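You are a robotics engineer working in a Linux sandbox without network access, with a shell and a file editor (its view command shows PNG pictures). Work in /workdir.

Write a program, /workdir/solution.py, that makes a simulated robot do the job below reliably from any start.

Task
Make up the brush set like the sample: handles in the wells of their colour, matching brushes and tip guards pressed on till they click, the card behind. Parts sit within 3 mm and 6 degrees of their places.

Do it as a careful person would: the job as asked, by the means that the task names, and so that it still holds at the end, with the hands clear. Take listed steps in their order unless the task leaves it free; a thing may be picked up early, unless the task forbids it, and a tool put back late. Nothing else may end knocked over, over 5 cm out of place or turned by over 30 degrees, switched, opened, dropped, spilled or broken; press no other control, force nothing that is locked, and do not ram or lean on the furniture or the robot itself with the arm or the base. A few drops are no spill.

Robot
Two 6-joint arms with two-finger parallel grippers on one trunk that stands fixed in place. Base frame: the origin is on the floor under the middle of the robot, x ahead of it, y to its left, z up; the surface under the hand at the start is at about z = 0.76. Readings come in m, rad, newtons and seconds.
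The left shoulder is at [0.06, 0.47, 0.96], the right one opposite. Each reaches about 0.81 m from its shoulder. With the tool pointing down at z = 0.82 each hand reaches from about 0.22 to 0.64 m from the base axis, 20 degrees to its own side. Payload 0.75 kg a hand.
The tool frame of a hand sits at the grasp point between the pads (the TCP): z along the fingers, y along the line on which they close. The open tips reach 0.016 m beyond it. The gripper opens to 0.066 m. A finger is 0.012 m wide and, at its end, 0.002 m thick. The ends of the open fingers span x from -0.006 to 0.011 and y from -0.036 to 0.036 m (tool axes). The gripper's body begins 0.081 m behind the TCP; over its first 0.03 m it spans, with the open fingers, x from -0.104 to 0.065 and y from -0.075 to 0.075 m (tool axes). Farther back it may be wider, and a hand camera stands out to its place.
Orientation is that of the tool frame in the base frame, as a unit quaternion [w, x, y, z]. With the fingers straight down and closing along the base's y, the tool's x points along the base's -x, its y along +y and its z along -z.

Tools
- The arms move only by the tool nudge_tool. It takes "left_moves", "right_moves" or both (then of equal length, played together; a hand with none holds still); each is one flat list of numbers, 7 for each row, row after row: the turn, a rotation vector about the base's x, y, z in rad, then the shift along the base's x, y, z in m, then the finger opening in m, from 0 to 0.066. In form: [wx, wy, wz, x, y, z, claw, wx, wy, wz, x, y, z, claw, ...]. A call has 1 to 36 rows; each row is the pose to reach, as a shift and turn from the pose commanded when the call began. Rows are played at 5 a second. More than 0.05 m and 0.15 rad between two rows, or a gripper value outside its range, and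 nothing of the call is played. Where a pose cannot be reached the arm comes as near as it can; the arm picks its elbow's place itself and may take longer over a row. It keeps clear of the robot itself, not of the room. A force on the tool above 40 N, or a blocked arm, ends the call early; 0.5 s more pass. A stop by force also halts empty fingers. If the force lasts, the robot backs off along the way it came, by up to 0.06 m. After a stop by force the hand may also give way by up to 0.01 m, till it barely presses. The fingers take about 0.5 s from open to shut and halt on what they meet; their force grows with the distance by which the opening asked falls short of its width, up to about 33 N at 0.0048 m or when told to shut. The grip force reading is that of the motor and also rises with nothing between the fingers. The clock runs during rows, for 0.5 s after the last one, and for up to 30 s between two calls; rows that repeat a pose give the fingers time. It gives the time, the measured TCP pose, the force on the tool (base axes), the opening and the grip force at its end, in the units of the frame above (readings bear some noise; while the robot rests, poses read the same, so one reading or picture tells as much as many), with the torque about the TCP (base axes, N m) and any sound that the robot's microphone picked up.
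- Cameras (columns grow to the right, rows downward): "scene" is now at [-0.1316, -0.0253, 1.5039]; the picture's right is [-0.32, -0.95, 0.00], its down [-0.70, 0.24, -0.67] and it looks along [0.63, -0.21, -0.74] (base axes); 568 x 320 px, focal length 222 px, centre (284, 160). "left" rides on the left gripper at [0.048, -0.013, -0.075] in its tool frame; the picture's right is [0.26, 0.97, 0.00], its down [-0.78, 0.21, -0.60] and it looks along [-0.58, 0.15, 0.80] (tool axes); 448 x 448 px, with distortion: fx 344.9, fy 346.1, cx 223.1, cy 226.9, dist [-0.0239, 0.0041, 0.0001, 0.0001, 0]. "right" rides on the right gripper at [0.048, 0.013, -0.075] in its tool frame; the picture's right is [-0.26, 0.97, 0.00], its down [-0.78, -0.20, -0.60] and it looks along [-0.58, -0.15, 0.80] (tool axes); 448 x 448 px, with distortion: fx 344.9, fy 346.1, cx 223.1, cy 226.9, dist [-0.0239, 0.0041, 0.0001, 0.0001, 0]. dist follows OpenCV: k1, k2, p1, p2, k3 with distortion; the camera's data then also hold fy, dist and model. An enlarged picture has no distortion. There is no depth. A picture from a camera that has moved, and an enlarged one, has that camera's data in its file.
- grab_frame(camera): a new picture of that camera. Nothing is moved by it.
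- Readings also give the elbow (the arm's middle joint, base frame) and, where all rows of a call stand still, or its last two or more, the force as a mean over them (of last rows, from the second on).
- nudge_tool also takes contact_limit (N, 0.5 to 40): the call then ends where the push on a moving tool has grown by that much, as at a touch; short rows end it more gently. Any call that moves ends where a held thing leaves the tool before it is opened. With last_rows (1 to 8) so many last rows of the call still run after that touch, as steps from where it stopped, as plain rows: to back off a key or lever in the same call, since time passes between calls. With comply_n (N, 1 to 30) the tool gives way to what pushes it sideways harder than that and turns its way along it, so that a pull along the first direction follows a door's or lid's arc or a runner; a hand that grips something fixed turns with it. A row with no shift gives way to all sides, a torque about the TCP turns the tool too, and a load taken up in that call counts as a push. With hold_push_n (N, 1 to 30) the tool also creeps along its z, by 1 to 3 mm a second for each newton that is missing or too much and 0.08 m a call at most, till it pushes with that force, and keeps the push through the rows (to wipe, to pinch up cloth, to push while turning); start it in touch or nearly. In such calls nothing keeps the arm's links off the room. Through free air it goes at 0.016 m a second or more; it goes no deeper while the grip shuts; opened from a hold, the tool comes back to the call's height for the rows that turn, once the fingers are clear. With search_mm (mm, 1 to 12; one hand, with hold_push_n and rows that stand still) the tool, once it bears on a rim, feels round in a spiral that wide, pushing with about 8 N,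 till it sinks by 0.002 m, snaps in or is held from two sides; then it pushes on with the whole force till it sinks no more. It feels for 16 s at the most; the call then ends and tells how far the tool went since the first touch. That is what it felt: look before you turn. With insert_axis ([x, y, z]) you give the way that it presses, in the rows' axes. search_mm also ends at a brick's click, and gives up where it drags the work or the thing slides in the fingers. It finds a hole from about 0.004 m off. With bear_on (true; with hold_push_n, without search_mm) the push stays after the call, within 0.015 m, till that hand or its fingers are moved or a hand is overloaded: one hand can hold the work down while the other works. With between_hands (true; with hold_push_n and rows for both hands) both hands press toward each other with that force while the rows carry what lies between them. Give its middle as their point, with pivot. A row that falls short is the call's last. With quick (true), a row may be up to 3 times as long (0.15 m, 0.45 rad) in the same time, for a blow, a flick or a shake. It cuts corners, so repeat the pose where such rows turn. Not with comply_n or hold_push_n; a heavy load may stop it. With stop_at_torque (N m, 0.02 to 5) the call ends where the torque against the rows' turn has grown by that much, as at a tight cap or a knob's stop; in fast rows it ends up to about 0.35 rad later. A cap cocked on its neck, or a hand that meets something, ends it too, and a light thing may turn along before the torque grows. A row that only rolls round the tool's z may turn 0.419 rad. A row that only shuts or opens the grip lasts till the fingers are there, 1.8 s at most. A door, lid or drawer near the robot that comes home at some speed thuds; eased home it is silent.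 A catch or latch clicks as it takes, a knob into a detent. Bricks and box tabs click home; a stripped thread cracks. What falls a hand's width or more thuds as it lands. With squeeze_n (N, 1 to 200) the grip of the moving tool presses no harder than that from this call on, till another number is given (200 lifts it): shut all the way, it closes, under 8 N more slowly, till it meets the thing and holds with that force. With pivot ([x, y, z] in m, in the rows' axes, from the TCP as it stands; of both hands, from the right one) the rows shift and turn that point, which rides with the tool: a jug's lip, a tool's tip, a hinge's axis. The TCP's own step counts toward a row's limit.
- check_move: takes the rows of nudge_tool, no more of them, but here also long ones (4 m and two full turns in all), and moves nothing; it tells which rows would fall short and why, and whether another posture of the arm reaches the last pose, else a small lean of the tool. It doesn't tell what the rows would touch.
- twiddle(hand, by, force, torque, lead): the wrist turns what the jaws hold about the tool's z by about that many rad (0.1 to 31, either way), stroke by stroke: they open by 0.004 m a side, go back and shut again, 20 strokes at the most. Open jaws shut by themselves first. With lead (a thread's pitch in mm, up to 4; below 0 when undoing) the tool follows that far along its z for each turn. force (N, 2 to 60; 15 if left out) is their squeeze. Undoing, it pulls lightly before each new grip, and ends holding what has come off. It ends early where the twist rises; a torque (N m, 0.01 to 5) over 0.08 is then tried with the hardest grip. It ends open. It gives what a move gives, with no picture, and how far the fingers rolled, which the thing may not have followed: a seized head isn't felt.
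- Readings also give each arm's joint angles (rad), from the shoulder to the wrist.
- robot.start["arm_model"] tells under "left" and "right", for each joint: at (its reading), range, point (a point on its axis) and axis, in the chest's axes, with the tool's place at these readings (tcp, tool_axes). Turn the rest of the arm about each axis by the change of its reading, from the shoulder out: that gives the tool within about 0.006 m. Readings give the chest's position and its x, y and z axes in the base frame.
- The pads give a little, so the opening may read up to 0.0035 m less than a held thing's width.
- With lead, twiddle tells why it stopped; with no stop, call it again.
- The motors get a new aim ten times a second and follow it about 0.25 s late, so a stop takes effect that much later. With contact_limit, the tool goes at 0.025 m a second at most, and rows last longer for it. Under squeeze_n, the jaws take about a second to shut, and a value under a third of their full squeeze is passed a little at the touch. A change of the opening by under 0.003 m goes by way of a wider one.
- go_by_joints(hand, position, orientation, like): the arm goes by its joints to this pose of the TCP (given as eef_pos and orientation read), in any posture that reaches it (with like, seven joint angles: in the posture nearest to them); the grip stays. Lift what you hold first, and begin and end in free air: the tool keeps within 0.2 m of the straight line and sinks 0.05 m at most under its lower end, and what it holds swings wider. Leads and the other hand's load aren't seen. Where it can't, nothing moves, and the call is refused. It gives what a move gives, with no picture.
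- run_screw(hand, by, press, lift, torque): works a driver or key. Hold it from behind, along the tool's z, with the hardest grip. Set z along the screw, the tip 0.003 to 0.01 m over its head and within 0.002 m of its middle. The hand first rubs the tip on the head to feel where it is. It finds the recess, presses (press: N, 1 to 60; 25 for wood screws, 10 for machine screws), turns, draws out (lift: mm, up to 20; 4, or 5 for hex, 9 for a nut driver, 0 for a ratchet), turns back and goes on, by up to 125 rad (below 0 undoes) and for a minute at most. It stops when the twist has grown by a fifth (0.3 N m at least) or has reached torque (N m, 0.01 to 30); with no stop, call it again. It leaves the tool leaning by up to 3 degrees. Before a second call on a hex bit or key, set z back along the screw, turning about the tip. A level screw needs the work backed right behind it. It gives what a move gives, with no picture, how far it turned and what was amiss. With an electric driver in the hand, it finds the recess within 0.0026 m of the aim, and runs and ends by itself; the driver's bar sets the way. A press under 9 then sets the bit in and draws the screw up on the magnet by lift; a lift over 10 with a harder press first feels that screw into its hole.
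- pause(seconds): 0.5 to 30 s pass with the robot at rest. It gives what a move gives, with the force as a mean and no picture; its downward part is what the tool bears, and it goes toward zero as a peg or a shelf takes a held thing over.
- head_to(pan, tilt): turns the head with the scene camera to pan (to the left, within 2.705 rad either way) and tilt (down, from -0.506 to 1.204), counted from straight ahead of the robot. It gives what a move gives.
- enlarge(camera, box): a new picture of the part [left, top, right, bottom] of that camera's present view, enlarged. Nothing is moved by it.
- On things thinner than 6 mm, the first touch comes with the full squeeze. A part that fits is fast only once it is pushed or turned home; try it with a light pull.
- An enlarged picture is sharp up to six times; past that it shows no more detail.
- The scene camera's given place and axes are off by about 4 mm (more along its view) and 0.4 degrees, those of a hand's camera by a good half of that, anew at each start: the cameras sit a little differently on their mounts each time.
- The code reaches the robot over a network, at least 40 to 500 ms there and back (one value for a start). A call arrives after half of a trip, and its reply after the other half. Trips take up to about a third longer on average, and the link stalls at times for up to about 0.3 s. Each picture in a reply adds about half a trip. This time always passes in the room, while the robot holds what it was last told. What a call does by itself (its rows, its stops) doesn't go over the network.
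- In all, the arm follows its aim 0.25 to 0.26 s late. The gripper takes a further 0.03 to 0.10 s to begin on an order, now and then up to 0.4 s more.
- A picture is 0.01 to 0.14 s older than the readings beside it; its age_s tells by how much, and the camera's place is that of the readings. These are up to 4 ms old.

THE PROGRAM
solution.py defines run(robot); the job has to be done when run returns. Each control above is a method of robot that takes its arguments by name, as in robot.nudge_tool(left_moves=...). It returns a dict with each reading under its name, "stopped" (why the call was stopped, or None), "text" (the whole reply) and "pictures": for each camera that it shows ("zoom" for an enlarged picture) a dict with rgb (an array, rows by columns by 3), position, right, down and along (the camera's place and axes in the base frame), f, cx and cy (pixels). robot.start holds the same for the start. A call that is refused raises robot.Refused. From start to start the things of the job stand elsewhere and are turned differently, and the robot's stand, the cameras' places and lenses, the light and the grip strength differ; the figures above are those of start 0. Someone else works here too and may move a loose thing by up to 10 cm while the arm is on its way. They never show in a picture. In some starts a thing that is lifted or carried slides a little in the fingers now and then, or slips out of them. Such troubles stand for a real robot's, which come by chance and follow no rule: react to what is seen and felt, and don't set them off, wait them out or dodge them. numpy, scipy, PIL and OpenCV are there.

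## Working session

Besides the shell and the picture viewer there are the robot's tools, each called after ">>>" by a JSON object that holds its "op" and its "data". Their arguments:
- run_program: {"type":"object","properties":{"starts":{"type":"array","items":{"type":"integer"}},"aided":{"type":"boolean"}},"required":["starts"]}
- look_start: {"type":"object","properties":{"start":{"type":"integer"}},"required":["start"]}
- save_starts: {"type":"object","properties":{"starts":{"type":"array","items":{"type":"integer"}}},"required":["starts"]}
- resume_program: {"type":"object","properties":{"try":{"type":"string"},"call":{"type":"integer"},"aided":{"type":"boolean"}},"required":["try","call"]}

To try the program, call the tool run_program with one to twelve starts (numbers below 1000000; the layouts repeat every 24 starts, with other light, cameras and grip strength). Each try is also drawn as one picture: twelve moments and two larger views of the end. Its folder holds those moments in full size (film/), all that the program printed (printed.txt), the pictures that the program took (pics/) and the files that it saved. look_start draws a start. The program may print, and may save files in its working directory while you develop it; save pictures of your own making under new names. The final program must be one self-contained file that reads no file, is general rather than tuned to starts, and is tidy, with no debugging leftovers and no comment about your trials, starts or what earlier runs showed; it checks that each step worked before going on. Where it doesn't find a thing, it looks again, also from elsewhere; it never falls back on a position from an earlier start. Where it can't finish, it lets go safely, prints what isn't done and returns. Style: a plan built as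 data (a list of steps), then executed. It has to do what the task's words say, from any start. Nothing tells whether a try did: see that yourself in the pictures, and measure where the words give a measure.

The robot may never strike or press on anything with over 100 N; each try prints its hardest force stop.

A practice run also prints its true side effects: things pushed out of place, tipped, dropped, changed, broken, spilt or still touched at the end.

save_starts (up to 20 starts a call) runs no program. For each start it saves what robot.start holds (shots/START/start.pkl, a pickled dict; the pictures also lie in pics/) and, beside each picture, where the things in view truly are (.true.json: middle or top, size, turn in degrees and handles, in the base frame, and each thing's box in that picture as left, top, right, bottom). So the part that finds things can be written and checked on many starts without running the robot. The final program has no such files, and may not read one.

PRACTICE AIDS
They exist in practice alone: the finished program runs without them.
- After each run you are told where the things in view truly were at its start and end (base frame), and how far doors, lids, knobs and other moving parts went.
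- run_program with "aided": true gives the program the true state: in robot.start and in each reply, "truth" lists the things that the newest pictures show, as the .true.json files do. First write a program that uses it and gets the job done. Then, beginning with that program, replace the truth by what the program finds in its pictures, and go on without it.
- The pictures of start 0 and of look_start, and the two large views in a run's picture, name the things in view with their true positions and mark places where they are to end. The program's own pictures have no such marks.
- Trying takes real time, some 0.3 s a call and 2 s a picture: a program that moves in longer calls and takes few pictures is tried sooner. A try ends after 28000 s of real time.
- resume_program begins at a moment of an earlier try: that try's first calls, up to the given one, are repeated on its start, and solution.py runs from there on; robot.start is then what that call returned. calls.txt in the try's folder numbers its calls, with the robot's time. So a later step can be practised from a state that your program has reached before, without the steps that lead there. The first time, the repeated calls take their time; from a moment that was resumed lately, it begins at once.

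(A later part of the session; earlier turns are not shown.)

```bash
cd /workdir; cat src/d_*.py src/e_*.py src/f_*.py
```

```text
# ---------------------------------------------------------------- the stand

TABLE, BOARD = 0.76, 0.769
STAND_TOP = TABLE + 0.036
WELLS = {colour: np.array([(i - 1.5) * 0.048, 0.0, 0.0]) for i, colour in enumerate(COLOURS)}
WELL_DEPTH, SLOT_DEPTH = 0.028, 0.021
SLOT_Y, LEDGE = 0.032, 0.007          # the slot lies in a ledge below the top, against the step
RING_OUTER, RING_INNER = 0.0175, 0.0107

# The outline of a fingertip as its hand's camera sees it: in the tool frame, with y from the pad.
FINGERTIP = np.array([(-5.6, 0.9, 2), (-1.05, -0.25, 16), (8.7, -0.25, 16), (8.7, 2.1, 16), (11.6, 8.05, 2)]) * MM
BETWEEN_TIPS = np.array([4, 0, 16]) * MM


def ring_borders(empty=COLOURS):
    def borders(pic, pose):
        out = []
        for colour in COLOURS:
            outer = circle(RING_OUTER * 1.002, WELLS[colour])[::-1]
            out.append((colour, outer, np.roll(outer, -1, 0)))
            if colour in empty:
                hole = circle(RING_INNER * 1.002, WELLS[colour])
                out.append((colour, hole, np.roll(hole, -1, 0)))
        return out
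    return borders


def ring_centres(pic, colour):
    """Middles of the closed rings of a colour, taken to lie at the height of the stand."""
    contours, tree = cv2.findContours(pic.mask(colour).astype(np.uint8), cv2.RETR_CCOMP,
                                      cv2.CHAIN_APPROX_NONE)
    out = []
    for i, contour in enumerate(contours):
        if tree[0, i, 3] >= 0 and len(contour) >= 8:
            rim = pic.at_height(contour[:, 0], STAND_TOP)
            radii = np.linalg.norm(rim - rim.mean(0), axis=1)
            if 0.008 < radii.mean() < 0.015 and radii.std() < 0.25 * radii.mean():
                out.append(rim.mean(0))
    return out


def find_empty_stand(pic):
    """Pose of the stand from its open rings, with the picture's information, or None."""
    rings = [(colour, centre) for colour in COLOURS for centre in ring_centres(pic, colour)]
    best = []
    for i, (first, a) in enumerate(rings):
        for second, b in rings[i + 1:]:
            gap = WELLS[second][0] - WELLS[first][0]
            if gap > 0 and 0.8 < norm(b - a) / gap < 1.25:
                row = [(colour, c) for colour, c in rings
                       if norm(a + (b - a) * (WELLS[colour][0] - WELLS[first][0]) / gap - c) < 0.008]
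                best = max(best, row, key=len)
    if len(best) < 2:
        return None
    local, seen = np.array([WELLS[colour] for colour, _ in best]), np.array([c for _, c in best])
    along = seen[-1] - seen[0]
    pose = level(0, 0, 0, np.arctan2(along[1], along[0]))
    pose[:3, 3] = (seen - carry(pose, local)).mean(0)
    pixels, loose = pic.project(seen), np.repeat([0.03, 4 * DEG], 3)
    pose = twisted(pose, least_squares(
        lambda x: np.r_[(pic.project(carry(twisted(pose, x), local)) - pixels).ravel(), x / loose],
        np.zeros(6), x_scale=loose).x)
    pose, information, share = fit_edges(pic, pose, np.diag(loose ** 2), ring_borders())
    return (pose, information) if share > 0.4 else None


def find_fingertips(arm, pic):
    """Where the middle between the open fingertips lies in the frame of the hand's camera, or None."""
    paths = []
    for side in (1, -1):
        corners = ((FINGERTIP + (0, FULL_OPEN / 2, 0)) * (1, side, 1))[::side]
        paths += [np.linspace(a + 0.08 * (b - a), b - 0.08 * (b - a), 12)
                  for a, b in zip(corners, corners[1:]) if norm(b - a) > 5 * MM]
    outline = [(None, np.vstack([path[:-1] for path in paths]), np.vstack([path[1:] for path in paths]))]
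    pic, spread = copy.copy(pic), spread_of(2.5 * MM, 0.05 * DEG)
    pic.pose, pic.covered = arm.given_mount, np.zeros_like(pic.covered)
    pose = snap_to_edges(pic, [np.eye(4)], spread, lambda *_: outline)
    pose, _, share = fit_edges(pic, pose, spread, lambda *_: outline, 1.5 * MM)
    return carry(inverse(pic.pose) @ pose, BETWEEN_TIPS) if share > 0.7 else None


def calibrate(arms, sightings, tips):
    """Joint offsets, camera mount errors and the stand's pose from sightings of the stand.

    A sighting is (camera, joint readings, the camera's given pose, the stand's pose in the
    camera's frame, the whitening matrix of that pose's twist); tips lists for each hand
    where its camera has seen the fingertips.
    Returns the errors by camera, the stand's pose and the worst misfit.
    """
    hand_spread = np.r_[np.array([2, 1, 1, 3, 3, 4]) * DEG, [2.5 * MM] * 3, [0.25 * DEG] * 3]
    spread = np.r_[hand_spread, hand_spread, 4 * MM, 4 * MM, 8 * MM, [0.4 * DEG] * 3]
    first = sightings[0][2] @ sightings[0][3]

    def stand_of(x):
        return level(first[0, 3] + x[30], first[1, 3] + x[31], STAND_TOP, yaw_of(first) + x[32])

    def errors_of(x):
        return {"left": x[:12], "right": x[12:24], "scene": x[24:30]}

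    def misfits(x):
        out = []
        for camera, joints, given, seen, whiten in sightings:
            own = errors_of(x)[camera]
            eye = given @ twisted(np.eye(4), own[-6:])
            if camera != "scene":
                eye = arms[camera].correction(joints, own[:6]) @ eye
            out.append(whiten @ twist_to(seen, inverse(eye) @ stand_of(x)))
        return np.array(out)

    def tip_misfits(x):
        return [(carry(arms[side].given_mount @ twisted(np.eye(4), errors_of(x)[side][6:]), np.median(seen, 0))
                 - BETWEEN_TIPS) / (0.35 * MM) for side, seen in tips.items() if seen]

    x = least_squares(lambda x: np.r_[misfits(x).ravel(), np.ravel(tip_misfits(x)), x[:30] / spread],
                      np.zeros(33), x_scale=0.01, method="lm").x
    return errors_of(x), stand_of(x), float(np.linalg.norm(misfits(x), axis=1).max())


def sighting(camera, joints, pic, pose, information):
    to_camera = np.kron(np.eye(2), pic.pose[:3, :3].T)
    spread = np.linalg.inv(information + np.eye(6)) + spread_of(0.4 * MM, 0.15 * DEG)
    whiten = np.linalg.cholesky(np.linalg.inv(to_camera @ spread @ to_camera.T)).T
    return camera, joints, pic.given, inverse(pic.pose) @ pose, whiten


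# ---------------------------------------------------------------- the parts

# Coloured pieces of each kind as outlines of (height, radius), in mm from the lower end.
OUTLINES = {
    "handle": [[(0, 8.2), (1.8, 10.04), (79, 10.04), (80, 9)]],
    "brush": [[(14, 6.97), (30, 6.97), (32, 5)], [(0, 2.4), (1.5, 3.88), (14, 3.88)]],
    "guard": [[(0, 5.3), (0.8, 6.06), (12.8, 6.06), (16, 2.8)]],
}
STEM = OUTLINES["handle"] + [[(80, 6.97), (96, 6.97), (98, 5)]]          # a handle with its brush on
BRISTLE_RADIUS = {"red": 7, "yellow": 10.5, "green": 14.5, "blue": 18}
PAD_MIDDLE = 2.5 * MM


class Part:
    """A handle, brush or guard: round about its z, with the origin at its lower end."""

    def __init__(self, kind, colour, outlines=None):
        self.kind, self.colour, self.name = kind, colour, f"{colour} {kind}"
        self.pose = self.spread = None
        self.fitted = False
        self.sunk = 0.0          # how much of its lower end a socket hides
        self.doubtful = False    # whether it needs a close look before it is taken
        self.troubles = 0
        self.not_at = []         # places where a close look did not find it
        self.outlines = [np.array(outline) * MM for outline in outlines or OUTLINES[kind]]
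        self.radius = self.outlines[0][:, 1].max()
        self.drums = [(o[0, 0], o[-1, 0], o[:, 1].max()) for o in self.outlines]
        if kind == "brush":
            self.drums += [(0.032, 0.134, 1.5 * MM), (0.06, 0.127, BRISTLE_RADIUS[colour] * MM)]

    def middle(self, pose):
        return carry(pose, UP * sum(self.drums[0][:2]) / 2)

    def solids(self, pose):
        return [(pose @ level(0, 0, (low + high) / 2), (0, 0, (high - low) / 2), radius)
                for low, high, radius in self.drums]

    def spheres(self):
        return np.array([(0, 0, z, radius) for low, high, radius in self.drums
                         for z in np.linspace(low + radius / 2, high - radius / 2,
                                              int((high - low) / 0.012) + 2)])

    def bodies(self, pose):
        """What of the part stands out of its socket, as sets of points."""
        return [carry(pose, np.vstack([circle(radius + MM, (0, 0, z), 12) for z in (max(low, self.sunk), high)]))
                for low, high, radius in self.drums if high > self.sunk]

    def surround(self, pose, margin):
        """Points around the coloured pieces, to frame a picture."""
        return np.vstack([carry(pose, circle(r + margin, (0, 0, z + dz), 8))
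                          for outline in self.outlines for z, r in outline for dz in (-margin, margin)])

    def hulls(self, pic, pose, above=0.0):
        """For each coloured piece, the points of its border in a picture, going clockwise."""
        out = []
        for outline in self.outlines:
            if outline[-1, 0] > above:
                points = np.vstack([circle(r, (0, 0, max(z, above))) for z, r in outline])
                pixels = pic.project(carry(pose, points)).astype(np.float32)
                order = cv2.convexHull(pixels, returnPoints=False)[:, 0]
                out.append((points[order], pixels[order]))
        return out

    def borders(self, above=0.0):
        def borders(pic, pose):
            hulls, out = self.hulls(pic, pose, above), []
            for points, pixels in hulls:
                lengths = np.linalg.norm(np.roll(pixels, -1, 0) - pixels, axis=1)
                done = np.r_[0, np.cumsum(lengths)]
                marks = np.linspace(0, done[-1], int(np.clip(done[-1] / 3, 24, 160)))
                path = np.array([np.interp(marks, done, np.r_[c, c[0]]) for c in points.T]).T
                keep = path[:-1, 2] > (above + 0.5 * MM if above else -1)
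                for other in (other for _, other in hulls if other is not pixels):
                    keep &= [cv2.pointPolygonTest(other, (float(u), float(v)), True) < -2
                             for u, v in pic.project(carry(pose, path[:-1]))]
                out.append((self.colour, path[:-1][keep], path[1:][keep]))
            return out
        return borders


class Card:
    """The card: x along its lower edge from the middle, z up, and its print toward -y."""

    kind, colour, name, radius = "card", None, "card", 1.5 * MM
    LOW, HIGH, BAND = (-0.085, -0.0015, 0), (0.085, 0.0015, 0.115), 0.0815

    def __init__(self):
        self.pose = self.spread = None
        self.fitted, self.sunk, self.troubles = False, 0.014, 0

    def corners(self, above=0.0):
        return np.array([(x, y, z) for x in (self.LOW[0], self.HIGH[0]) for y in (self.LOW[1], self.HIGH[1])
                         for z in (above, self.HIGH[2])])

    def solids(self, pose):
        return [box(pose, self.LOW, self.HIGH)]

    def spheres(self):
        return np.array([(x, 0, z, 3 * MM) for x in np.linspace(-0.083, 0.083, 13)
                         for z in np.linspace(0.002, 0.113, 7)])

    def bodies(self, pose):
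        return [carry(pose, self.corners(self.sunk))]

    def surround(self, pose, margin):
        return carry(pose, self.corners() + np.sign(self.corners() - (0, 0, 0.05)) * margin)

    def borders(self, sides=True):
        """Its outline in a picture, or just its top, and the lower edge of the band where that shows."""
        def borders(pic, pose):
            corners = self.corners(self.sunk)
            order = cv2.convexHull(pic.project(carry(pose, corners)).astype(np.float32), returnPoints=False)[:, 0]
            lines = [(a, b) for a, b in zip(corners[order], corners[np.roll(order, -1)])
                     if norm(b - a) > 0.01 and (max if sides else min)(a[2], b[2]) > self.BAND]
            if carry(inverse(pose), pic.pose[:3, 3])[1] < 0:
                lines.append([np.array([x, self.LOW[1], self.BAND]) for x in (self.LOW[0], self.HIGH[0])])
            paths = [np.linspace(a, b, int(norm(b - a) / 0.003)) for a, b in lines]
            return [(None, np.vstack([p[:-1] for p in paths]), np.vstack([p[1:] for p in paths]))]
        return borders


# ---------------------------------------------------------------- keeping clear

def hand_spheres(opening):
    """Spheres (x, y, z, radius) that fill the hand and the wrist, in the tool frame."""
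    out = []
    for z in np.linspace(14.5, -72, 13):
        radius = min(1 + (16 - z) / 6, 12)
        half = min(5.5 + (16 - z) * 0.355, 29.5 if z > -60 else 20) - radius
        out += [(PAD_MIDDLE / MM + across * half, side * (opening / MM / 2 + radius), z, radius)
                for across in (-1, 0, 1) for side in (-1, 1)]
    out += [(x, y, -91, 13) for x in (-9, 9) for y in range(-65, 66, 13)]
    out += [(54, y, -87, 14) for y in (-12, 12)] + [(32, 0, -90, 12), (-45, 0, -128, 18)]
    out += [(x, y, z, 20) for x, z in ((-92, -114), (-73, -124)) for y in (-8, 8)]
    out += [(-12, 0, -120, 30), (0, 0, -160, 36), (0, 0, -200, 38)]
    return np.array(out) * MM


def finger_bodies(tool, width):
    """Corners of what a hand's camera sees of the two fingers."""
    corners = np.array([(x, width / MM / 2 + y, z) for z, xs, ys in
                        ((16, (-3, 8), (0, 2)), (-52, (-28, 31), (3, 24))) for x in xs for y in ys]) * MM
    return [carry(tool, corners * (1, side, 1)) for side in (-1, 1)]


def hand_bodies(tool):
    """Corners of the parts of a hand behind its fingers."""
    boxes = (((-20, 20), (-78, 78), (-104, -78)), ((-112, -30), (-28, 28), (-146, -94)),
             ((20, 68), (-26, 26), (-102, -73)), ((-40, 36), (-38, 38), (-240, -100)))
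    return [carry(tool, np.array([(x, y, z) for x in xs for y in ys for z in zs]) * MM) for xs, ys, zs in boxes]


def box(pose, low, high):
    low, high = np.array(low, float), np.array(high, float)
    return pose @ level(*(low + high) / 2), (high - low) / 2, 0.0


def rod(start, end, radius):
    axes = turn(turn_between(UP, end - start))
    return frame(axes, (start + end) / 2), (0, 0, norm(end - start) / 2), radius


def gaps(solids, centres, radii):
    """For each set of spheres, the least distance to solids (pose, half sizes, rounding)."""
    least = np.full(len(centres), 1.0)
    for pose, half, rounding in solids:
        beyond = np.abs((centres - pose[:3, 3]) @ pose[:3, :3]) - half
        level_gap = np.hypot(np.maximum(beyond[..., 0], 0), np.maximum(beyond[..., 1], 0)) - rounding
        gap = np.hypot(np.maximum(level_gap, 0), np.maximum(beyond[..., 2], 0))
        inside = np.minimum(np.maximum(beyond[..., 2], beyond[..., :2].max(-1) - rounding), 0)
        least = np.minimum(least, (gap + inside - radii).min(-1))
    return least


def clearance(arm, postures, solids, opening, load=None):
    """The gap between the solids and an arm, with the spheres that it carries, in each posture."""
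    elbow, wrist, tool = arm.chain(np.atleast_2d(postures))
    spheres = hand_spheres(opening) if load is None else np.vstack([hand_spheres(opening), load])
    centres = spheres[:, :3] @ tool[:, :3, :3].transpose(0, 2, 1) + tool[:, None, :3, 3]
    forearm = wrist[:, None] + (elbow - wrist)[:, None] * np.linspace(0.15, 0.9, 6)[:, None]
    return gaps(solids, np.concatenate([centres, forearm], 1), np.r_[spheres[:, 3], [0.036] * 6])


def strain(arm, q):
    """How awkward a posture is: stretched, folded, near a joint's end or with a straight wrist."""
    reach = arm.chain(q)[1] - arm.shoulder
    read = q - arm.offsets
    to_end = np.minimum(read - arm.limits[:, 0], arm.limits[:, 1] - read).min()
    return (max(0, (norm(reach) - 0.55) / 0.03) ** 2 + max(0, (0.17 - norm(reach[:2])) / 0.04) ** 2
            + max(0, (0.6 - abs(q[4])) / 0.25) ** 2 + max(0, (0.25 - to_end) / 0.15) ** 2
            + 0.1 * q[3] ** 2 + 0.05 * q[5] ** 2)


def stances(arm, tools, solids, opening, back, rise):
    """Rates tool poses at which to take or leave a thing.

    The hand has to get there from back along its fingers and from straight above. Returns
    (cost, index of the pose, posture) for those that will do, the best first.
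    """
    found = []
    for index, tool in enumerate(tools):
        for q in arm.postures(tool):
            way = [q] + [arm.posture_near(shifted(tool, by * share), q)
                         for by in (-tool[:3, 2] * back, UP * rise) for share in (0.5, 1)]
            if all(p is not None and np.abs(p - q).max() < 1.0 and abs(p[4]) > 0.25 for p in way):
                found.append((index, way))
    if not found:
        return []
    ways = np.vstack([way for _, way in found])
    flat = [pose[2, 3] + half[2] < STAND_TOP + MM and pose[2, 2] > 0.9 for pose, half, _ in solids]
    below, beside = (clearance(arm, ways, [s for s, f in zip(solids, flat) if f == wanted], opening)
                     .reshape(-1, 5).min(1) for wanted in (True, False))
    out = [(max(strain(arm, q) for q in way) + max(0, (0.022 - gap) / 0.008) ** 2, index, way[0])
           for (index, way), low, gap in zip(found, below, beside) if low > 0 and gap > 3 * MM]
    return sorted(out, key=lambda stance: stance[0])


def route(arm, start, goal, solids, opening, load, margin=0.018):
    """Postures that lead clear of the solids from start to goal, by as low a way as will do."""
    ends = arm.forward(np.array([start, goal]))[:, :3, 3]
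    at_ends = clearance(arm, [start, goal], solids, opening, load) - 1.5 * MM
    checked = {}

    def clear(a, b):
        key = frozenset((a.tobytes(), b.tobytes()))
        if key not in checked:
            way = np.linspace(a, b, int(np.abs(b - a).max() / 0.025) + 2)
            away = np.linalg.norm(arm.forward(way)[:, None, :3, 3] - ends, axis=-1)
            need = np.minimum(margin, (at_ends + 0.2 * np.maximum(away - 0.01, 0)).min(1))
            checked[key] = all(np.all(clearance(arm, way[k::5], solids, opening, load) >= need[k::5])
                               for k in (2, 0, 4, 1, 3) if k < len(way))
        return checked[key]

    def escapes(q):
        tool, out = arm.forward(q), [[q]]
        inward = unit((arm.shoulder - tool[:3, 3]) * [1, 1, 0])
        for way in (UP, unit(UP - tool[:3, 2]), unit(2 * UP + inward), unit(2 * UP - inward)):
            chain = [q]
            for length in (0.03, 0.06, 0.1, 0.15, 0.21, 0.28):
                following = arm.posture_near(shifted(tool, way * length), chain[-1])
                if following is None:
                    break
                chain = chain + [following]
                out.append(chain)
        return out

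    def length(way):
        return (np.abs(np.diff(way, axis=0)) * [3, 3, 3, 1, 1, 1]).max(1).sum()

    outs, ins = ([way for way in escapes(q) if all(map(clear, way, way[1:]))] for q in (start, goal))
    ways = [out + into[::-1] for out in outs for into in ins]
    high = np.array([(start[0] + goal[0]) / 2, -0.3, 1.6, 0, 0.9, 0])
    ways += [out + [high] + into[::-1] for out in outs[::2] for into in ins[::2]]
    for way in sorted(ways, key=length):
        if all(map(clear, way, way[1:])):
            return way[1:]
    dice = np.random.default_rng(0)
    for grown, other in [(outs, ins), (ins, outs)] * 150:
        way = grown[dice.integers(len(grown))]
        q = way[-1] + (high - way[-1]) * dice.uniform(0, 0.3) + dice.normal(0, (0.15, 0.12, 0.12, 0.4, 0.4, 0.4))
        if arm.allows(q) and strain(arm, np.r_[q[:4], 1, 0]) < 4 and clear(way[-1], q):
            grown.append(way + [q])
            for rest in sorted(other, key=lambda rest: length([q, rest[-1]]))[:2]:
                if clear(q, rest[-1]):
                    whole = grown[-1] + rest[::-1]
                    return (whole if grown is outs else whole[::-1])[1:]
    return None
```

```bash
cd /workdir; cat src/g_*.py src/h_*.py
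```

```text
# ---------------------------------------------------------------- seeing and moving

PARK = np.array([-0.55, -0.55, 1.85, 0.0, 1.55, 0.0])
SIGHT_LINE = unit([-0.37, 0.0, 0.93])      # in the tool frame, a way that the camera sees freely

# Looks at the stand for calibration: choices of heading and of tilt, and the distance.
VIEWS = (((0, 15, -15), (5, 15, 25), 0.3), ((-45, -35, -25, -15), (25, 15, 35), 0.28),
         ((50, 35, 20, 10), (25, 15, 35), 0.28), ((10, -10, 25), (45, 35), 0.27),
         ((0, 20, -20), (30, 40), 0.35), ((30, -30), (30, 45), 0.35))
VIEWS_NEEDED = {"right": 4, "left": 4}


def cost_of(option):
    return option[0]


def reach(arm, pose, near):
    q = arm.posture_near(pose, near)
    if q is None:
        raise Setback(f"out of the {arm.side} arm's reach")
    return q


def near_finger(arm, eye):
    return min(finger_bodies(arm.pose, arm.width), key=lambda body: norm(body.mean(0) - eye))


def upright_spread(across, height, lean):
    return np.diag(np.array([across, across, height, lean, lean, lean]) ** 2)


def axis_onto(tool, held, goal):
    """The tool pose that puts a held round thing on a goal pose, turning it no more than needed."""
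    axes = turn(turn_between((tool @ held)[:3, 2], goal[:3, 2])) @ tool[:3, :3]
    return frame(axes, goal[:3, 3] - axes @ held[:3, 3])


Seen = namedtuple("Seen", "pose spread share")


class Cell:
    """What is known of the work place, and the means to look and to move in it."""

    def __init__(self, robot):
        self.link = Link(robot)
        self.arms = {side: Arm(self.link, side) for side in ("right", "left")}
        self.parts = {(kind, colour): Part(kind, colour) for kind in OUTLINES for colour in COLOURS}
        self.card = self.parts["card", None] = Card()
        self.stand = None
        self.sockets = []
        self.clutter = None          # how far ahead the bench's other things begin
        self.calibrated = False
        self.at_work = None          # the part that is being worked on
        self.scene_error = np.zeros(6)
        self.scene_pose = None

    def note(self, *what):
        pass

    def state(self, arm, label):
        pass

    def drawn(self, pic, pose, borders, label):
        pass

    # -- pictures

    def eye(self, camera):
        """A camera's present view without its pixels, to tell where things would show."""
        pose = self.scene_pose if camera == "scene" else self.arms[camera].pose @ self.arms[camera].mount
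        return Picture(self.link.start["pictures"][camera], pose)

    def picture(self, camera, around=None, most=4.0):
        """A new picture, enlarged around the given points if there are any."""
        if around is None:
            data = self.link.call("grab_frame", camera=camera)["pictures"][camera]
        else:
            eye = self.eye(camera)
            pixels = np.clip(eye.project(around), 0, eye.size)
            size = eye.size * np.clip((np.ptp(pixels, axis=0) / eye.size).max(), 1 / most, 1)
            corner = np.clip((pixels.min(0) + pixels.max(0) - size) / 2, 0, eye.size - size)
            area = [int(v) for v in np.r_[corner, corner + size]]
            data = self.link.call("enlarge", camera=camera, box=area)["pictures"]["zoom"]
        if camera == "scene":
            self.scene_pose = given_pose(data) @ twisted(np.eye(4), self.scene_error)
            return Picture(data, self.scene_pose)
        arm = self.arms[camera]
        pic = Picture(data, arm.correction(arm.read_joints, arm.offsets) @ given_pose(data)
                      @ twisted(np.eye(4), arm.mount_error))
        return pic.behind(finger_bodies(arm.pose, arm.width))

    def pose_of(self, part):
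        return next((a.pose @ a.held[1] for a in self.arms.values() if a.held and a.held[0] is part),
                    part.pose)

    def screened(self, pic, target, seen=()):
        """The picture with the parts, but for those to be seen, marked where they hide a point."""
        eye, bodies = pic.pose[:3, 3], []
        for part in self.parts.values():
            if part not in seen and part.pose is not None:
                bodies += [body for body in part.bodies(self.pose_of(part))
                           if norm(body.mean(0) - eye) < norm(target - eye) + 0.005]
        return pic.behind(bodies)

    def fit(self, pic, part, pose, spread, above=0.0, hiding=()):
        """Fits a part to a picture; returns None if it does not show there."""
        own = [other for other in self.parts.values() if other.colour == part.colour
               and (other.fitted or other.kind == part.kind)]
        pic = self.screened(pic, carry(pose, UP * part.outlines[0][-1, 0]), own)
        lined = line_up(pic, pose, spread, part.colour, part.hulls(pic, pose, above), hiding)
        pic = pic.behind([carry(lined @ inverse(pose), body) for body in hiding])
        pose, information, share = fit_edges(pic, lined, spread, part.borders(above))
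        self.drawn(pic, pose, part.borders(above), f"{part.name} {share:.2f}")
        return Seen(pose, np.linalg.inv(np.linalg.inv(spread) + information), share) if share > 0.4 else None

    def sight(self, arm, part, doubt, pic=None):
        """Measures a part that is not in the hand; doubt adds to what is unsure about it."""
        pic = pic or self.picture(arm.side, part.surround(part.pose, 0.02), 2.5)
        found = self.fit(pic, part, part.pose, part.spread + doubt, part.sunk)
        if not found:
            raise Setback(f"the {part.name} is not where it was")
        self.note("sight", part.name, found.pose[:3, 3], twist_to(part.pose, found.pose) / UNITS, found.share)
        part.pose, part.spread = found.pose, found.spread
        return found.share

    def holder(self):
        return next((arm for arm in self.arms.values() if arm.held), None)

    def grips(self, arm, part):
        return abs(arm.width - 2 * part.radius + MM) < min(2.5 * MM, 0.9 * part.radius)

    def check_grip(self, arm, part):
        if not self.grips(arm, part):
            raise Setback(f"the {part.name} is not in the hand")

    def sight_held(self, arm, pic=None):
        """Measures how a part sits between the fingers."""
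        part, held = arm.held
        self.check_grip(arm, part)
        pose = arm.pose @ held
        pic = pic or self.picture(arm.side, part.surround(pose, 0.015), 2.5)
        pivot, best = arm.pose @ level(PAD_MIDDLE, 0, 0.008), None
        for slack, swings in ((1, [0]), (4, [0, -12, 12]), (4, [-25, 25, -40, 40])):
            loose = np.array([0.5 * slack, 1, 0.5 * slack, 1, 2 * slack, 1]) * UNITS
            fits = []
            for swing in swings:
                swung = pivot @ frame(about(1, swing * DEG)) @ inverse(pivot) @ pose
                lever = np.eye(6)
                lever[:3, 3:] = -np.cross(np.eye(3), (swung - pivot)[:3, 3])
                lever = lever @ np.kron(np.eye(2), pivot[:3, :3])
                slide = np.r_[swung[:3, 2], 0, 0, 0] * 2 * slack * MM
                fits.append(self.fit(pic, part, swung, lever @ np.diag(loose ** 2) @ lever.T + np.outer(slide, slide)))
            best = max(filter(None, fits + [best]), key=lambda seen: seen.share + 0.15 * (seen is best), default=None)
            if best and best.share > 0.6:
                break
        if not best:
            raise Setback(f"cannot see how the {part.name} sits in the hand")
        arm.held = part, inverse(arm.pose) @ best.pose
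        self.note("held", part.name, twist_to(held, arm.held[1]) / UNITS, arm.width, best.share)

    def fit_stand(self, pic):
        """The stand's pose as a picture shows it."""
        rings = ring_borders([colour for colour in COLOURS if not self.parts["handle", colour].fitted])
        pic = self.screened(pic, self.stand[:3, 3] - UP * 0.1)
        pose, _, share = fit_edges(pic, self.stand, upright_spread(3 * MM, MM, 0.4 * DEG), rings, 5 * MM)
        self.drawn(pic, pose, rings, f"stand {share:.2f}")
        self.note("stand", twist_to(self.stand, pose) / UNITS, share)
        if share < 0.35:
            raise Setback("the stand is not where it was")
        return pose

    def fit_set(self, pic, pose):
        """The stand's pose, more roughly, by its rings and by the handles in them."""
        filled = [colour for colour in COLOURS if self.parts["handle", colour].fitted]
        rings = ring_borders([colour for colour in COLOURS if colour not in filled])
        stems = [(self.stem(colour), level(*WELLS[colour] - UP * WELL_DEPTH)) for colour in filled]

        def borders(pic, pose):
            return rings(pic, pose) + [(colour, carry(seat, a), carry(seat, b)) for stem, seat in stems for
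                                       colour, a, b in stem.borders(WELL_DEPTH + 6 * MM)(pic, pose @ seat)]

        found, _, share = fit_edges(pic, pose, upright_spread(3 * MM, 1.5 * MM, 0.7 * DEG), borders, 6 * MM)
        self.drawn(pic, found, borders, f"set {share:.2f}")
        self.note("set", twist_to(pose, found) / UNITS, share)
        if share < 0.25:
            raise Setback("the stand is not where it was")
        return found

    def stem(self, colour):
        """What shows in one colour of a handle and of the brush on it."""
        return Part("handle", colour, STEM[:1 + self.parts["brush", colour].fitted])

    def move_stand(self, pose):
        for part in self.parts.values():
            if part.fitted:
                part.pose = pose @ inverse(self.stand) @ part.pose
        self.stand = pose

    # -- moving

    def other(self, arm):
        return next(a for a in self.arms.values() if a is not arm)

    def solids(self, arm, without=(), floor=BOARD, other_at=None):
        """What an arm has to keep clear of, with the other arm as it is or in a given posture."""
        other = self.other(arm)
        elbow, wrist, tool = other.chain(other.joints if other_at is None else other_at)
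        out = [box(np.eye(4), (-1, -2, 0), (2, 2, floor)),
               box(np.eye(4), (-0.4, -0.58, 0), (0.2, 0.58, 0.83)),
               (level(*arm.shoulder), (0, 0, 0.04), 0.07),
               rod(elbow, wrist, 0.06), rod(wrist, tool[:3, 3], 0.1)] + self.sockets
        if self.clutter is not None:
            out.append(box(np.eye(4), (self.clutter, -2, 0), (2, 2, 1.0)))
        if self.stand is not None:
            out.append(box(self.stand, (-0.1, -0.022, -0.036), (0.1, 0.044, 0)))
        held = [a.held[0] for a in self.arms.values() if a.held]
        for part in self.parts.values():
            if part.pose is not None and part not in held and part not in without:
                out += part.solids(part.pose)
        return out

    def load(self, arm):
        """Spheres that fill what an arm holds, in its tool frame."""
        spheres = arm.held[0].spheres() if arm.held else np.zeros((0, 4))
        return np.c_[carry(arm.held[1], spheres[:, :3]), spheres[:, 3]] if arm.held else spheres

    def way_to(self, arm, goal, opening, margin):
        return route(arm, arm.target, goal, self.solids(arm), max(opening, arm.width), self.load(arm), margin)

    def travel(self, arm, goal, opening=None, margin=0.018):
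        """Takes an arm to a posture by a way that is clear."""
        if not arm.synced:
            arm.jump(arm.joints)
        arm.trim, arm.push = np.zeros((2, 6))
        opening = arm.opening if opening is None else opening
        way = self.way_to(arm, goal, opening, margin)
        if way is None:
            raise Setback(f"no clear way for the {arm.side} arm")
        arm.opening = opening
        arm.follow(way, 0.7 if arm.held else 1.0)

    def park(self, arm):
        if norm(arm.target - PARK) > 0.2:
            self.travel(arm, PARK)

    def viewpoints(self, arm, target, distance, headings, tilts, other_at=None):
        """Rated postures, the best first, in which the hand's camera sees a point from that far."""
        outward = np.arctan2(*(target - arm.shoulder)[1::-1])
        tools = []
        for heading in headings:
            for tilt in tilts:
                axes = tool_axes(outward + heading * DEG, tilt * DEG)
                tools.append(frame(axes, target - axes @ (SIGHT_LINE * distance + arm.mount[:3, 3])))
        solids = self.solids(arm, other_at=other_at)
        return [(cost, q) for cost, _, q in stances(arm, tools, solids, FULL_OPEN, 0.02, 0.02)]

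    # -- calibration

    def calibrate_arms(self):
        """Looks at the stand from several sides, to learn where hands and cameras truly are."""
        pic = self.picture("scene", carry(self.stand, circle(0.11, (0, 0, 0), 8)), 6)
        found = find_empty_stand(pic)
        sightings = [sighting("scene", None, pic, *found)] if found else []
        for side, arm in self.arms.items():
            wanted = len(sightings) + VIEWS_NEEDED[side]
            for headings, tilts, distance in VIEWS:
                for _, q in self.viewpoints(arm, self.stand[:3, 3], distance + (side == "left") * 0.04,
                                            np.multiply(headings, arm.sign), tilts)[:len(sightings) < wanted]:
                    self.travel(arm, q, FULL_OPEN, 0.035)
                    pic = self.picture(side)
                    found = find_empty_stand(pic)
                    if found:
                        self.drawn(pic, found[0], ring_borders(), "stand")
                        sightings.append(sighting(side, arm.read_joints, pic, *found))
                        self.learn(sightings)
            self.park(arm)
            if len(sightings) < wanted - 1:
                raise Setback(f"the {side} hand cannot see the stand")
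        self.calibrated, self.sockets = True, []

    def learn(self, sightings):
        errors, stand, misfit = calibrate(self.arms, sightings)
        self.note("view", sightings[-1][0], misfit, errors["right"][:6] / DEG, errors["left"][:6] / DEG)
        if misfit > 7:
            raise Setback("the stand has moved between two looks")
        self.stand, self.scene_error = stand, errors["scene"]
        for side, arm in self.arms.items():
            arm.target = arm.target + errors[side][:6] - arm.offsets
            arm.offsets, arm.mount_error = errors[side][:6], errors[side][6:]


# ---------------------------------------------------------------- finding things

BENCH_LOW, BENCH_HIGH = np.array([0.22, -0.7]), np.array([0.58, 0.4])      # where the hands can work
SOCKET = {"handle": (0.013, 0.015), "brush": (0.015, 0.01), "card": (0.014, None)}      # depth, outer radius


def on_bench(point, margin=0.0):
    return bool(np.all((point[:2] > BENCH_LOW - margin) & (point[:2] < BENCH_HIGH + margin)))


def upright(pose):
    return pose[2, 2] > 0.9


def grid(low, high, step, z):
    xs, ys = (np.arange(a, b, step) for a, b in zip(low, high))
    return np.stack(np.meshgrid(xs, ys, [z], indexing="ij"), -1)[:, :, 0]


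def colour_share(pic, colour, points):
    """The share of some points, along the last axis but one, that show a colour."""
    pixels = np.round(pic.project(points)).astype(int)
    inside = np.clip(pixels, 0, pic.size - 1)
    return (pic.mask(colour)[inside[..., 1], inside[..., 0]] & np.all(inside == pixels, -1)).mean(-1)


def find_stand(pic, filled):
    """The pose at which rings, and handles in the filled wells, show best; with a score up to 4."""
    step, votes = 3 * MM, {}
    shown = pic.at_height([(0, 0), pic.size * (0, 1), pic.size * (1, 0), pic.size], STAND_TOP)[:, :2]
    places = grid(np.maximum(shown.min(0), BENCH_LOW) - 0.075, np.minimum(shown.max(0), BENCH_HIGH - 0.02) + 0.075,
                  step, STAND_TOP)
    for colour in COLOURS:
        marks = circle(0.014, (0, 0, 0), 12)
        if colour in filled:
            marks = np.vstack([marks, np.linspace(UP * 0.005, UP * 0.05, 12)])
        vote = colour_share(pic, colour, places[:, :, None] + marks)
        vote -= colour_share(pic, colour, places[:, :, None] + circle(0.023, (0, 0, 0), 12))
        votes[colour] = cv2.GaussianBlur(vote, (0, 0), 0.7)
    edge, best = int(0.075 / step), (0.0, None)
    for yaw in np.arange(0, 360, 2) * DEG:
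        total = sum(np.roll(votes[colour], -np.round(about(2, yaw) @ WELLS[colour] / step)[:2].astype(int), (0, 1))
                    for colour in COLOURS)[edge:-edge, edge:-edge]
        if total.max() > best[0]:
            best = total.max(), level(*places[edge:-edge, edge:-edge].reshape(-1, 3)[total.argmax()], yaw)
    return best


class Patch:
    """A patch of one colour in a picture."""

    def __init__(self, pic, outline):
        self.pic, margin = pic, int(np.ptp(outline, axis=0).max())
        self.corner = np.maximum(outline.min(0) - margin, 0)
        far = outline.max(0) + margin
        self.free = pic.covered[self.corner[1]:far[1], self.corner[0]:far[0]] == 0
        self.shape = cv2.fillPoly(np.zeros(self.free.shape, np.uint8), [outline - self.corner], 1)
        self.middle = np.argwhere(self.shape).mean(0)[::-1] + self.corner

    def match(self, pose, silhouette):
        """Slides a pose, on the level, till its silhouette lies on the patch. Gives the overlap and the pose."""
        centre = np.vstack([points for points, _ in silhouette(pose)]).mean(0)
        aim = self.middle
        for _ in range(2):
            there = carry(pose, centre)
            pose = shifted(pose, self.pic.at_height(aim, there[2]) - there)
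            drawn = np.zeros_like(self.shape)
            for _, pixels in silhouette(pose):
                cv2.fillConvexPoly(drawn, np.int32((pixels - self.corner) * 16), 1, shift=4)
            drawn *= self.free
            if not drawn.any():
                return 0.0, pose
            aim = aim + self.middle - np.argwhere(drawn).mean(0)[::-1] - self.corner
        return (drawn & self.shape).sum() / (drawn | self.shape).sum(), pose


def patches(pic, colour, least, most):
    """The patches of a colour on the bench whose area lies between two sizes in square mm."""
    mask = cv2.morphologyEx(np.uint8(pic.mask(colour) & (pic.covered == 0)), cv2.MORPH_CLOSE, np.ones((3, 3)))
    for contour in cv2.findContours(mask, cv2.RETR_EXTERNAL, cv2.CHAIN_APPROX_NONE)[0]:
        outline = contour[:, 0]
        place = pic.at_height(outline.mean(0), BOARD + (0.1 if colour is None else 0.02))
        if (least < cv2.contourArea(contour) / (pic.scale(place) * MM) ** 2 < most and on_bench(place, 0.03)
                and outline.min() > 0 and np.all(outline.max(0) < pic.size - 1)):
            yield Patch(pic, outline)


def bristly(pic, part, pose):
    """How much of the place where a brush has its bristles is grey and rough, from 0 to 1."""
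    radius = 0.5 * BRISTLE_RADIUS[part.colour] * MM
    points = carry(pose, np.vstack([circle(radius, (0, 0, z), 6) for z in np.linspace(0.063, 0.124, 12)]))
    steps = np.stack(np.meshgrid(*[np.arange(-2, 3)] * 2), -1).reshape(-1, 2)
    rgb = pic.sample(pic.project(points)[:, None] + steps * max(1, MM * pic.scale(points[0])))
    light, mean = rgb.mean(-1), rgb.mean(1)
    rough = light.std(1) / (light.mean(1) + 10) > 0.035
    return float((rough & (np.ptp(mean, axis=1) < 0.25 * mean.max(1))).mean())


def groove(pic, pose):
    """How dark the line is that a handle has near its top."""
    facing = np.arctan2(*carry(inverse(pose), pic.pose[:3, 3])[1::-1]) + np.linspace(-0.7, 0.7, 15)
    points = [[(0.01 * np.cos(a), 0.01 * np.sin(a), z) for a in facing] for z in np.linspace(0.056, 0.064, 41)]
    light = pic.sample(pic.project(carry(pose, points))).mean((1, 2))
    return float(1 - light.min() / np.median(light))


def lying(part, yaw):
    """A part that lies on the board with its top toward yaw; bristles prop a brush up."""
    pitch = (BRISTLE_RADIUS[part.colour] - 4) / 2 * DEG if part.kind == "brush" else 0.0
    return frame(about(2, yaw) @ about(1, np.pi / 2 - pitch), (0, 0, BOARD + part.radius - 0.015 * pitch))


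def explain(patch, part):
    """The way that a part would best rest to show as a patch: (score, pose, what a socket hides)."""
    def rated(pose, sunk, bonus):
        overlap, pose = patch.match(pose, lambda at: part.hulls(patch.pic, at, sunk))
        if part.kind == "brush":
            overlap += min(bristly(patch.pic, part, pose), 0.8) - 0.7
        return overlap + bonus - (not on_bench(pose[:3, 3])), pose, sunk

    depths = {"handle": (SOCKET["handle"][0], 0.0), "brush": (SOCKET["brush"][0],), "guard": (0.0,)}[part.kind]
    found = [rated(level(0, 0, BOARD), sunk, 0.06) for sunk in depths]
    best = 0.0
    for turns in (np.arange(0, 360, 15), (-5, 0, 5), (-2, 0, 2)):
        best, down = max(((yaw, rated(lying(part, yaw), 0.0, 0.0)) for yaw in best + np.array(turns) * DEG),
                         key=lambda tried: tried[1][0])
    return max(found + [down], key=lambda way: way[0])


def seen_spread(pic, part, pose):
    """How unsure a pose is that comes from a patch: it may rest on the table as well as on a board."""
    ray = unit(pose[:3, 3] - pic.pose[:3, 3])
    spread = spread_of(2 * MM, (0.7 if upright(pose) else 7) * DEG)
    spread[:3, :3] += np.outer(ray, ray) * (7 * MM) ** 2
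    lever = np.eye(6)
    lever[:3, 3:] = np.cross(np.eye(3), pose[:3, 2] * part.drums[0][1] / 2)
    return lever @ spread @ lever.T


def find_card(pic, card):
    """The pose of the nearest card that stands on a board with its band showing, or None."""
    band, found = card.corners(card.BAND), []

    def silhouette(pose):
        pixels = pic.project(carry(pose, band)).astype(np.float32)
        return [(band, cv2.convexHull(pixels)[:, 0])]

    for patch in patches(pic, None, 1200, 8000):
        facing = np.arctan2(*pic.rays(patch.middle)[1::-1]) - np.pi / 2
        overlap, pose = max((patch.match(level(0, 0, BOARD, facing + yaw * DEG), silhouette)
                             for yaw in range(-70, 71, 2)), key=lambda tried: tried[0])
        if overlap > 0.5 and on_bench(pose[:3, 3]):
            found.append(pose)
    return min(found, key=lambda pose: pose[0, 3], default=None)


def bare_spots(pic, low, high):
    """Places within an area round which a picture shows nothing but a plain surface."""
    places = grid(low - 0.022, high + 0.022, 2 * MM, BOARD)
    pixels = pic.project(places)
    view = cv2.GaussianBlur(np.log(pic.sample(pixels) + 12), (0, 0), 1.0)
    slope = np.sqrt(sum((cv2.Sobel(view, cv2.CV_32F, *order) / 8) ** 2 for order in ((1, 0), (0, 1))).sum(-1))
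    light = view.mean(-1)
    odd = (slope > 0.05) | (light < np.percentile(light, 70) - 0.45) | ~pic.shows(pixels.reshape(-1, 2)).reshape(light.shape)
    room = cv2.distanceTransform(np.pad(np.uint8(~odd), 1), cv2.DIST_L2, 5)[1:-1, 1:-1] * 2 * MM
    return places[room > 0.02], room[room > 0.02]
```

```bash
cd /workdir; cat src/i_*.py src/l_*.py
```

```text
# ---------------------------------------------------------------- knowing where things are

HEAD = {"pan": -0.2, "tilt": 0.95}
TILES = [np.array([(x, y, z) for x, z in ((0.24, TABLE), (0.56, TABLE + 0.13)) for y in (left, left - 0.38)])
         for left in (0.36, 0.04, -0.3)]
SHARED_AREA = np.array([0.32, -0.1]), np.array([0.46, 0.12])       # where both hands reach

# What a part goes on, the height of that one's mouth, and how deep it goes.
SEATS = {"handle": (None, 0.0, WELL_DEPTH), "brush": ("handle", 0.08, 0.014),
         "guard": ("brush", 0.134, 0.008), "card": (None, 0.0, SLOT_DEPTH)}
HIDDEN_WHEN_FITTED = {"handle": WELL_DEPTH + 2 * MM, "brush": 0.014, "guard": 0.0, "card": SLOT_DEPTH + LEDGE}


class Survey(Cell):

    def __init__(self, robot):
        super().__init__(robot)
        self.spots = []

    def base(self, part):
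        return self.parts.get((SEATS[part.kind][0], part.colour))

    def mouth(self, part):
        """Where the lower end of a part enters what it goes on."""
        if part.kind == "card":
            return self.stand @ level(0, SLOT_Y, -LEDGE)
        if part.kind == "handle":
            return self.stand @ level(*WELLS[part.colour])
        return self.base(part).pose @ level(0, 0, SEATS[part.kind][1])

    def seat(self, part):
        return self.mouth(part) @ level(0, 0, -SEATS[part.kind][2])

    def near_seat(self, part, pose, within):
        return (pose is not None and (self.base(part) is None or self.base(part).fitted)
                and norm(pose[:3, 3] - self.seat(part)[:3, 3]) < within)

    def loose(self, kinds=tuple(OUTLINES)):
        held = [arm.held[0] for arm in self.arms.values() if arm.held]
        return [p for p in self.parts.values() if p.kind in kinds and not p.fitted and p not in held]

    def survey(self):
        """Parks the hands, looks over the bench and brings all places up to date."""
        if self.scene_pose is None:
            for arm in self.arms.values():
                arm.jump(PARK)
            self.link.call("head_to", **HEAD)
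            self.picture("scene")
        for arm in self.arms.values():
            self.park(arm)
        tiles = [self.picture("scene", corners, 6) for corners in TILES]
        self.locate_stand(tiles)
        if self.card in self.loose(["card"]):
            self.locate_card(tiles)
        missing = [part for part in self.loose() if not self.left_on_seat(part, tiles)]
        for part in missing:
            part.pose = None
        self.locate_parts(tiles, missing)
        self.note_fixtures()
        self.find_spots(tiles[0])
        for pic in tiles:
            self.drawn(self.screened(pic, pic.pose[:3, 3] + 10), None, None, "tile")

    def locate_stand(self, tiles):
        filled = [colour for colour in COLOURS if self.parts["handle", colour].fitted]
        score, pose = max((find_stand(pic, filled) for pic in tiles), key=lambda found: found[0])
        self.note("stand score", score)
        if score < 1.0:
            raise Setback("the stand is not to be seen")
        if self.calibrated and norm(twist_to(self.stand, pose) / UNITS) < 6:
            pose = self.stand
        pic = self.picture("scene", carry(pose, [*circle(0.11, (0, 0, 0), 8), UP * 0.22]), 6)
        seen = self.fit_set(pic, pose)
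        seen = level(*pic.at_height(pic.project(seen[:3, 3]), STAND_TOP), yaw_of(seen))
        if not self.calibrated or norm(twist_to(self.stand, seen) / UNITS) > 2.5:
            self.move_stand(seen)
        for part in self.parts.values():
            if part.fitted and part.colour and (self.base(part) and not self.base(part).fitted
                                                or self.shows_on_seat(pic, part) < 0.35):
                print(f"the {part.name} is not in its place")
                part.fitted = False

    def shows_on_seat(self, pic, part):
        """How well a part shows in its place, from 0 to 1; a half where other things hide that."""
        seat = self.seat(part)
        low, high = {"handle": (0.045, 0.075), "brush": (0.018, 0.03), "guard": (0.005, 0.012)}[part.kind]
        marks = carry(seat, np.linspace(UP * low, UP * high, 8))
        own = [other for other in self.parts.values() if other.colour == part.colour]
        if self.screened(pic, marks.mean(0), own).shows(pic.project(marks)).mean() < 0.8:
            return 0.5
        share = colour_share(pic, part.colour, grid((-0.004,) * 2, (0.005,) * 2, MM, 0)[:, :, None] + marks).max()
        return min(share, 0.2 + bristly(pic, part, seat)) if part.kind == "brush" else share

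    def left_on_seat(self, part, tiles):
        """Whether a part that was last seen over its place is now found sitting there."""
        if not self.calibrated or not self.near_seat(part, part.pose, 0.06):
            return False
        if self.shows_on_seat(self.picture("scene", part.surround(self.seat(part), 0.12), 6), part) < 0.7:
            return False
        part.pose, part.spread = self.seat(part), upright_spread(MM, 2 * MM, DEG)
        part.sunk, part.fitted, part.doubtful = HIDDEN_WHEN_FITTED[part.kind], part.kind == "handle", False
        return True

    def locate_card(self, pics):
        found = [pose for pose in (find_card(pic, self.card) for pic in pics) if pose is not None]
        if found and not self.near_seat(self.card, self.card.pose, 0.01):
            self.card.pose, self.card.sunk = min(found, key=lambda pose: pose[0, 3]), SOCKET["card"][0]

    def without_known(self, pic, sought):
        """The picture with all that is known to be there, and has a colour, marked as covered."""
        bodies = [carry(self.stand, circle(RING_OUTER + 4 * MM, well, 12)) for well in WELLS.values()]
        for part in self.parts.values():
            if part not in sought and part.pose is not None:
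                pose = self.pose_of(part)
                bodies.append(carry(pose, part.corners(0.06)) if part is self.card else part.surround(pose, 3 * MM))
        return pic.behind(bodies)

    def locate_parts(self, pics, sought, around=None):
        """Looks for parts in pictures, the bigger ones first; all over the bench or around a point."""
        pics = [self.without_known(pic, sought) for pic in pics]
        for colour in {part.colour for part in sought}:
            seen = [patch for pic in pics for patch in patches(pic, colour, 40, 2600)]
            for part in (part for part in sought if part.colour == colour):
                ways = [(*explain(patch, part), patch.pic) for patch in seen]
                ways = [way for way in ways if way[0] > 0.45
                        and all(norm(part.middle(way[1]) - place) > 0.012 for place in part.not_at)
                        and (around is None or norm(part.middle(way[1]) - around) < 0.04)]
                if ways:
                    score, part.pose, part.sunk, pic = max(ways, key=lambda way: way[0])
                    part.spread = seen_spread(pic, part, part.pose)
                    part.doubtful = not upright(part.pose) or part.troubles > 0
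                    seen = [patch for patch in seen
                            if norm(patch.pic.project(part.middle(part.pose)) - patch.middle)
                            > 0.012 * patch.pic.scale(part.pose[:3, 3])]
                    self.note("found", part.name, part.pose[:3, 3], upright(part.pose), part.sunk, score)

    def note_fixtures(self):
        """Notes the sockets that parts stand in, and how far back the work reaches."""
        standing = [part for part in self.loose() if part.pose is not None]
        self.sockets = [socket for socket in self.sockets
                        if all(norm((socket[0] - part.pose)[:2, 3]) > 0.02 for part in standing)]
        self.sockets += [(level(*part.pose[:2, 3], BOARD), (0, 0, part.sunk), SOCKET[part.kind][1])
                         for part in standing if part.sunk and part.pose[2, 3] < STAND_TOP]
        depths = [part.pose[0, 3] + 0.09 for part in standing] + [self.stand[0, 3] + 0.13, self.clutter or 0]
        self.clutter = max(depths + [self.card.pose[0, 3] + 0.125] * (self.card.pose is not None))

    def find_spots(self, pic):
        """Some bare places, apart from each other, where one hand can leave a part for the other."""
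        places, room = bare_spots(pic, *SHARED_AREA)
        things = [s for s in self.solids(self.arms["right"])[1:] if s[0][2, 3] < STAND_TOP + 0.1]
        gap = gaps(things, places[:, None] + UP * 0.01, 0)
        far = np.max([np.linalg.norm((places - arm.shoulder)[:, :2], axis=1) for arm in self.arms.values()], 0)
        cost = far + 2 * np.maximum(0.05 - gap, 0) + 3 * np.maximum(0.028 - room, 0)
        self.spots = []
        for place in places[[i for i in np.argsort(cost) if gap[i] > 0.018]]:
            if len(self.spots) < 5 and all(norm(place - spot) > 0.035 for spot in self.spots):
                self.spots.append(place)
        self.note("spots", *self.spots)

    def clear_views(self, arm, part, distance):
        """Rated postures from which a hand's camera sees a part, each with the way that it looks."""
        middle, eye, out = part.middle(part.pose), self.eye(arm.side), []
        marks = part.surround(part.pose, 2 * MM)
        for cost, q in self.viewpoints(arm, middle, distance, range(-80, 81, 20), (0, 15, 30)):
            tool = arm.forward(q)
            eye.pose = tool @ arm.mount
            view = self.screened(eye.behind(finger_bodies(tool, FULL_OPEN)), middle, [part])
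            out.append((0.2 * cost - 4 * view.shows(view.project(marks), 10).mean(), unit(middle - eye.pose[:3, 3]), q))
        return out

    def inspect(self, part):
        """Looks at a part from close by and from two sides, to tell how it rests."""
        options = [(arm, self.clear_views(arm, part, 0.19)) for arm in self.arms.values()]
        arm, views = min(options, key=lambda option: min((view[0] for view in option[1]), default=99))
        if not views:
            raise Setback(f"no hand can look at the {part.name}")
        self.park(self.other(arm))
        _, first, q = min(views, key=lambda view: view[0] + 2 * view[1][2] + abs(view[1] @ part.pose[:3, 2]))
        self.travel(arm, q, FULL_OPEN)
        middle = part.middle(part.pose)
        pic = self.picture(arm.side, middle + circle(0.1 if part.kind == "brush" else 0.06, (0, 0, 0), 8), 2)
        part.pose = None
        self.locate_parts([pic], [part], middle)
        if part.pose is None:
            part.not_at.append(middle)
            raise Setback(f"the {part.name} is not where it seemed to be")
        self.tell_ends(pic, part)
        self.travel(arm, min(views, key=lambda view: view[0] + 6 * max(view[1] @ first, 0.75))[2])
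        self.sight(arm, part, upright_spread(MM, MM, DEG))
        part.doubtful = False

    def tell_ends(self, pic, part):
        """Fits a part to a picture; if it lies, either way round."""
        poses = [part.pose]
        if not upright(part.pose) and part.kind != "brush":
            poses.append(part.pose @ level(0, 0, part.drums[0][1]) @ frame(about(1, np.pi)))
        fits = [self.fit(pic, part, pose, seen_spread(pic, part, pose), part.sunk) for pose in poses]
        if not any(fits):
            raise Setback(f"cannot tell how the {part.name} rests")
        part.pose, part.spread, _ = max(filter(None, fits), key=lambda seen: groove(pic, seen.pose)
                                        if part.kind == "handle" else seen.share)

    def search(self, parts):
        """Looks for parts that the head's camera does not see with the hands' cameras."""
        for side, y in (("right", self.stand[1, 3]), ("left", self.stand[1, 3] + 0.1), ("right", -0.42),
                        ("left", 0.2), ("right", -0.58)):
            arm = self.arms[side]
            for x in (0.46, 0.34):
                for _, q in self.viewpoints(arm, np.array([x, y, BOARD]), 0.36, (0, -20, 20), (0, 10, 20, 30))[:1]:
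                    self.park(self.other(arm))
                    self.travel(arm, q, FULL_OPEN, 0.03)
                    self.locate_parts([self.picture(side)], parts)
                    if any(part.pose is not None for part in parts):
                        return
        raise Setback(f"the {parts[0].name} is not to be found")


# ---------------------------------------------------------------- the plan

class Job(CardFitter):

    def all_fitted(self, kind):
        return all(part.fitted for part in self.parts.values() if part.kind == kind)

    def recover(self):
        """After a setback: takes stock of what the hands hold and gets them out of harm's way."""
        if self.at_work:
            self.at_work.troubles += 1
        self.at_work = None
        for arm in self.arms.values():
            arm.lose_aim()
            if arm.held and not self.grips(arm, arm.held[0]):
                arm.held[0].pose, arm.held = self.pose_of(arm.held[0]), None
            if not arm.held and arm.opening < arm.width + MM < FULL_OPEN or not arm.held and arm.opening == 0:
                arm.grip(max(arm.width, 0.012) + 0.012)
            if norm(arm.target - PARK) > 0.2:
                self.back_off(arm, (UP if arm.held else -arm.pose[:3, 2]) * RISE)

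    def put_back(self, arm):
        """Lets what a hand holds go where it was taken."""
        tool = arm.forward(arm.taken_at)
        self.travel(arm, reach(arm, shifted(tool, UP * RISE), arm.taken_at))
        try:
            arm.glide(tool, 0.15, contact_limit=12)
        except Stopped:
            pass
        self.let_go(arm)

    def leave_off(self):
        """Ends with empty hands that are clear of the work."""
        for arm in self.arms.values():
            for _ in range(3):
                try:
                    if arm.held:
                        self.put_back(arm)
                    self.park(arm)
                except Setback as trouble:
                    print(trouble)
                    arm.lose_aim()


Step = namedtuple("Step", "task act is_done arguments")

PLAN = [
    Step("learn where the hands truly are", Job.calibrate_arms, lambda job: job.calibrated, ()),
    Step("put the handles into the wells of their colour", Job.fit_next, Job.all_fitted, ("handle",)),
    Step("press the brushes into the handles", Job.fit_next, Job.all_fitted, ("brush",)),
    Step("press the tip guards onto the brushes", Job.fit_next, Job.all_fitted, ("guard",)),
    Step("stand the card in the slot behind them", Job.fit_card, lambda job: job.card.fitted, ()),
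]
MOST_ACTS, MOST_SETBACKS = 80, 16


def steps_left(job):
    return [step for step in PLAN if not step.is_done(job, *step.arguments)]


def run(robot):
    """Works through the plan. After each step and each setback it looks anew at what is left to do."""
    job, step, setbacks, shaken = Job(robot), None, 0, False
    for _ in range(MOST_ACTS):
        try:
            if shaken:
                shaken = False
                job.recover()
            if step not in steps_left(job):
                job.survey()
                if not steps_left(job):
                    break
                step = steps_left(job)[0]
            step.act(job, *step.arguments)
        except Setback as trouble:
            print(trouble)
            step, setbacks, shaken = None, setbacks + 1, True
            if setbacks >= MOST_SETBACKS:
                break
    job.leave_off()
    for step in steps_left(job):
        print("not done:", step.task)
```

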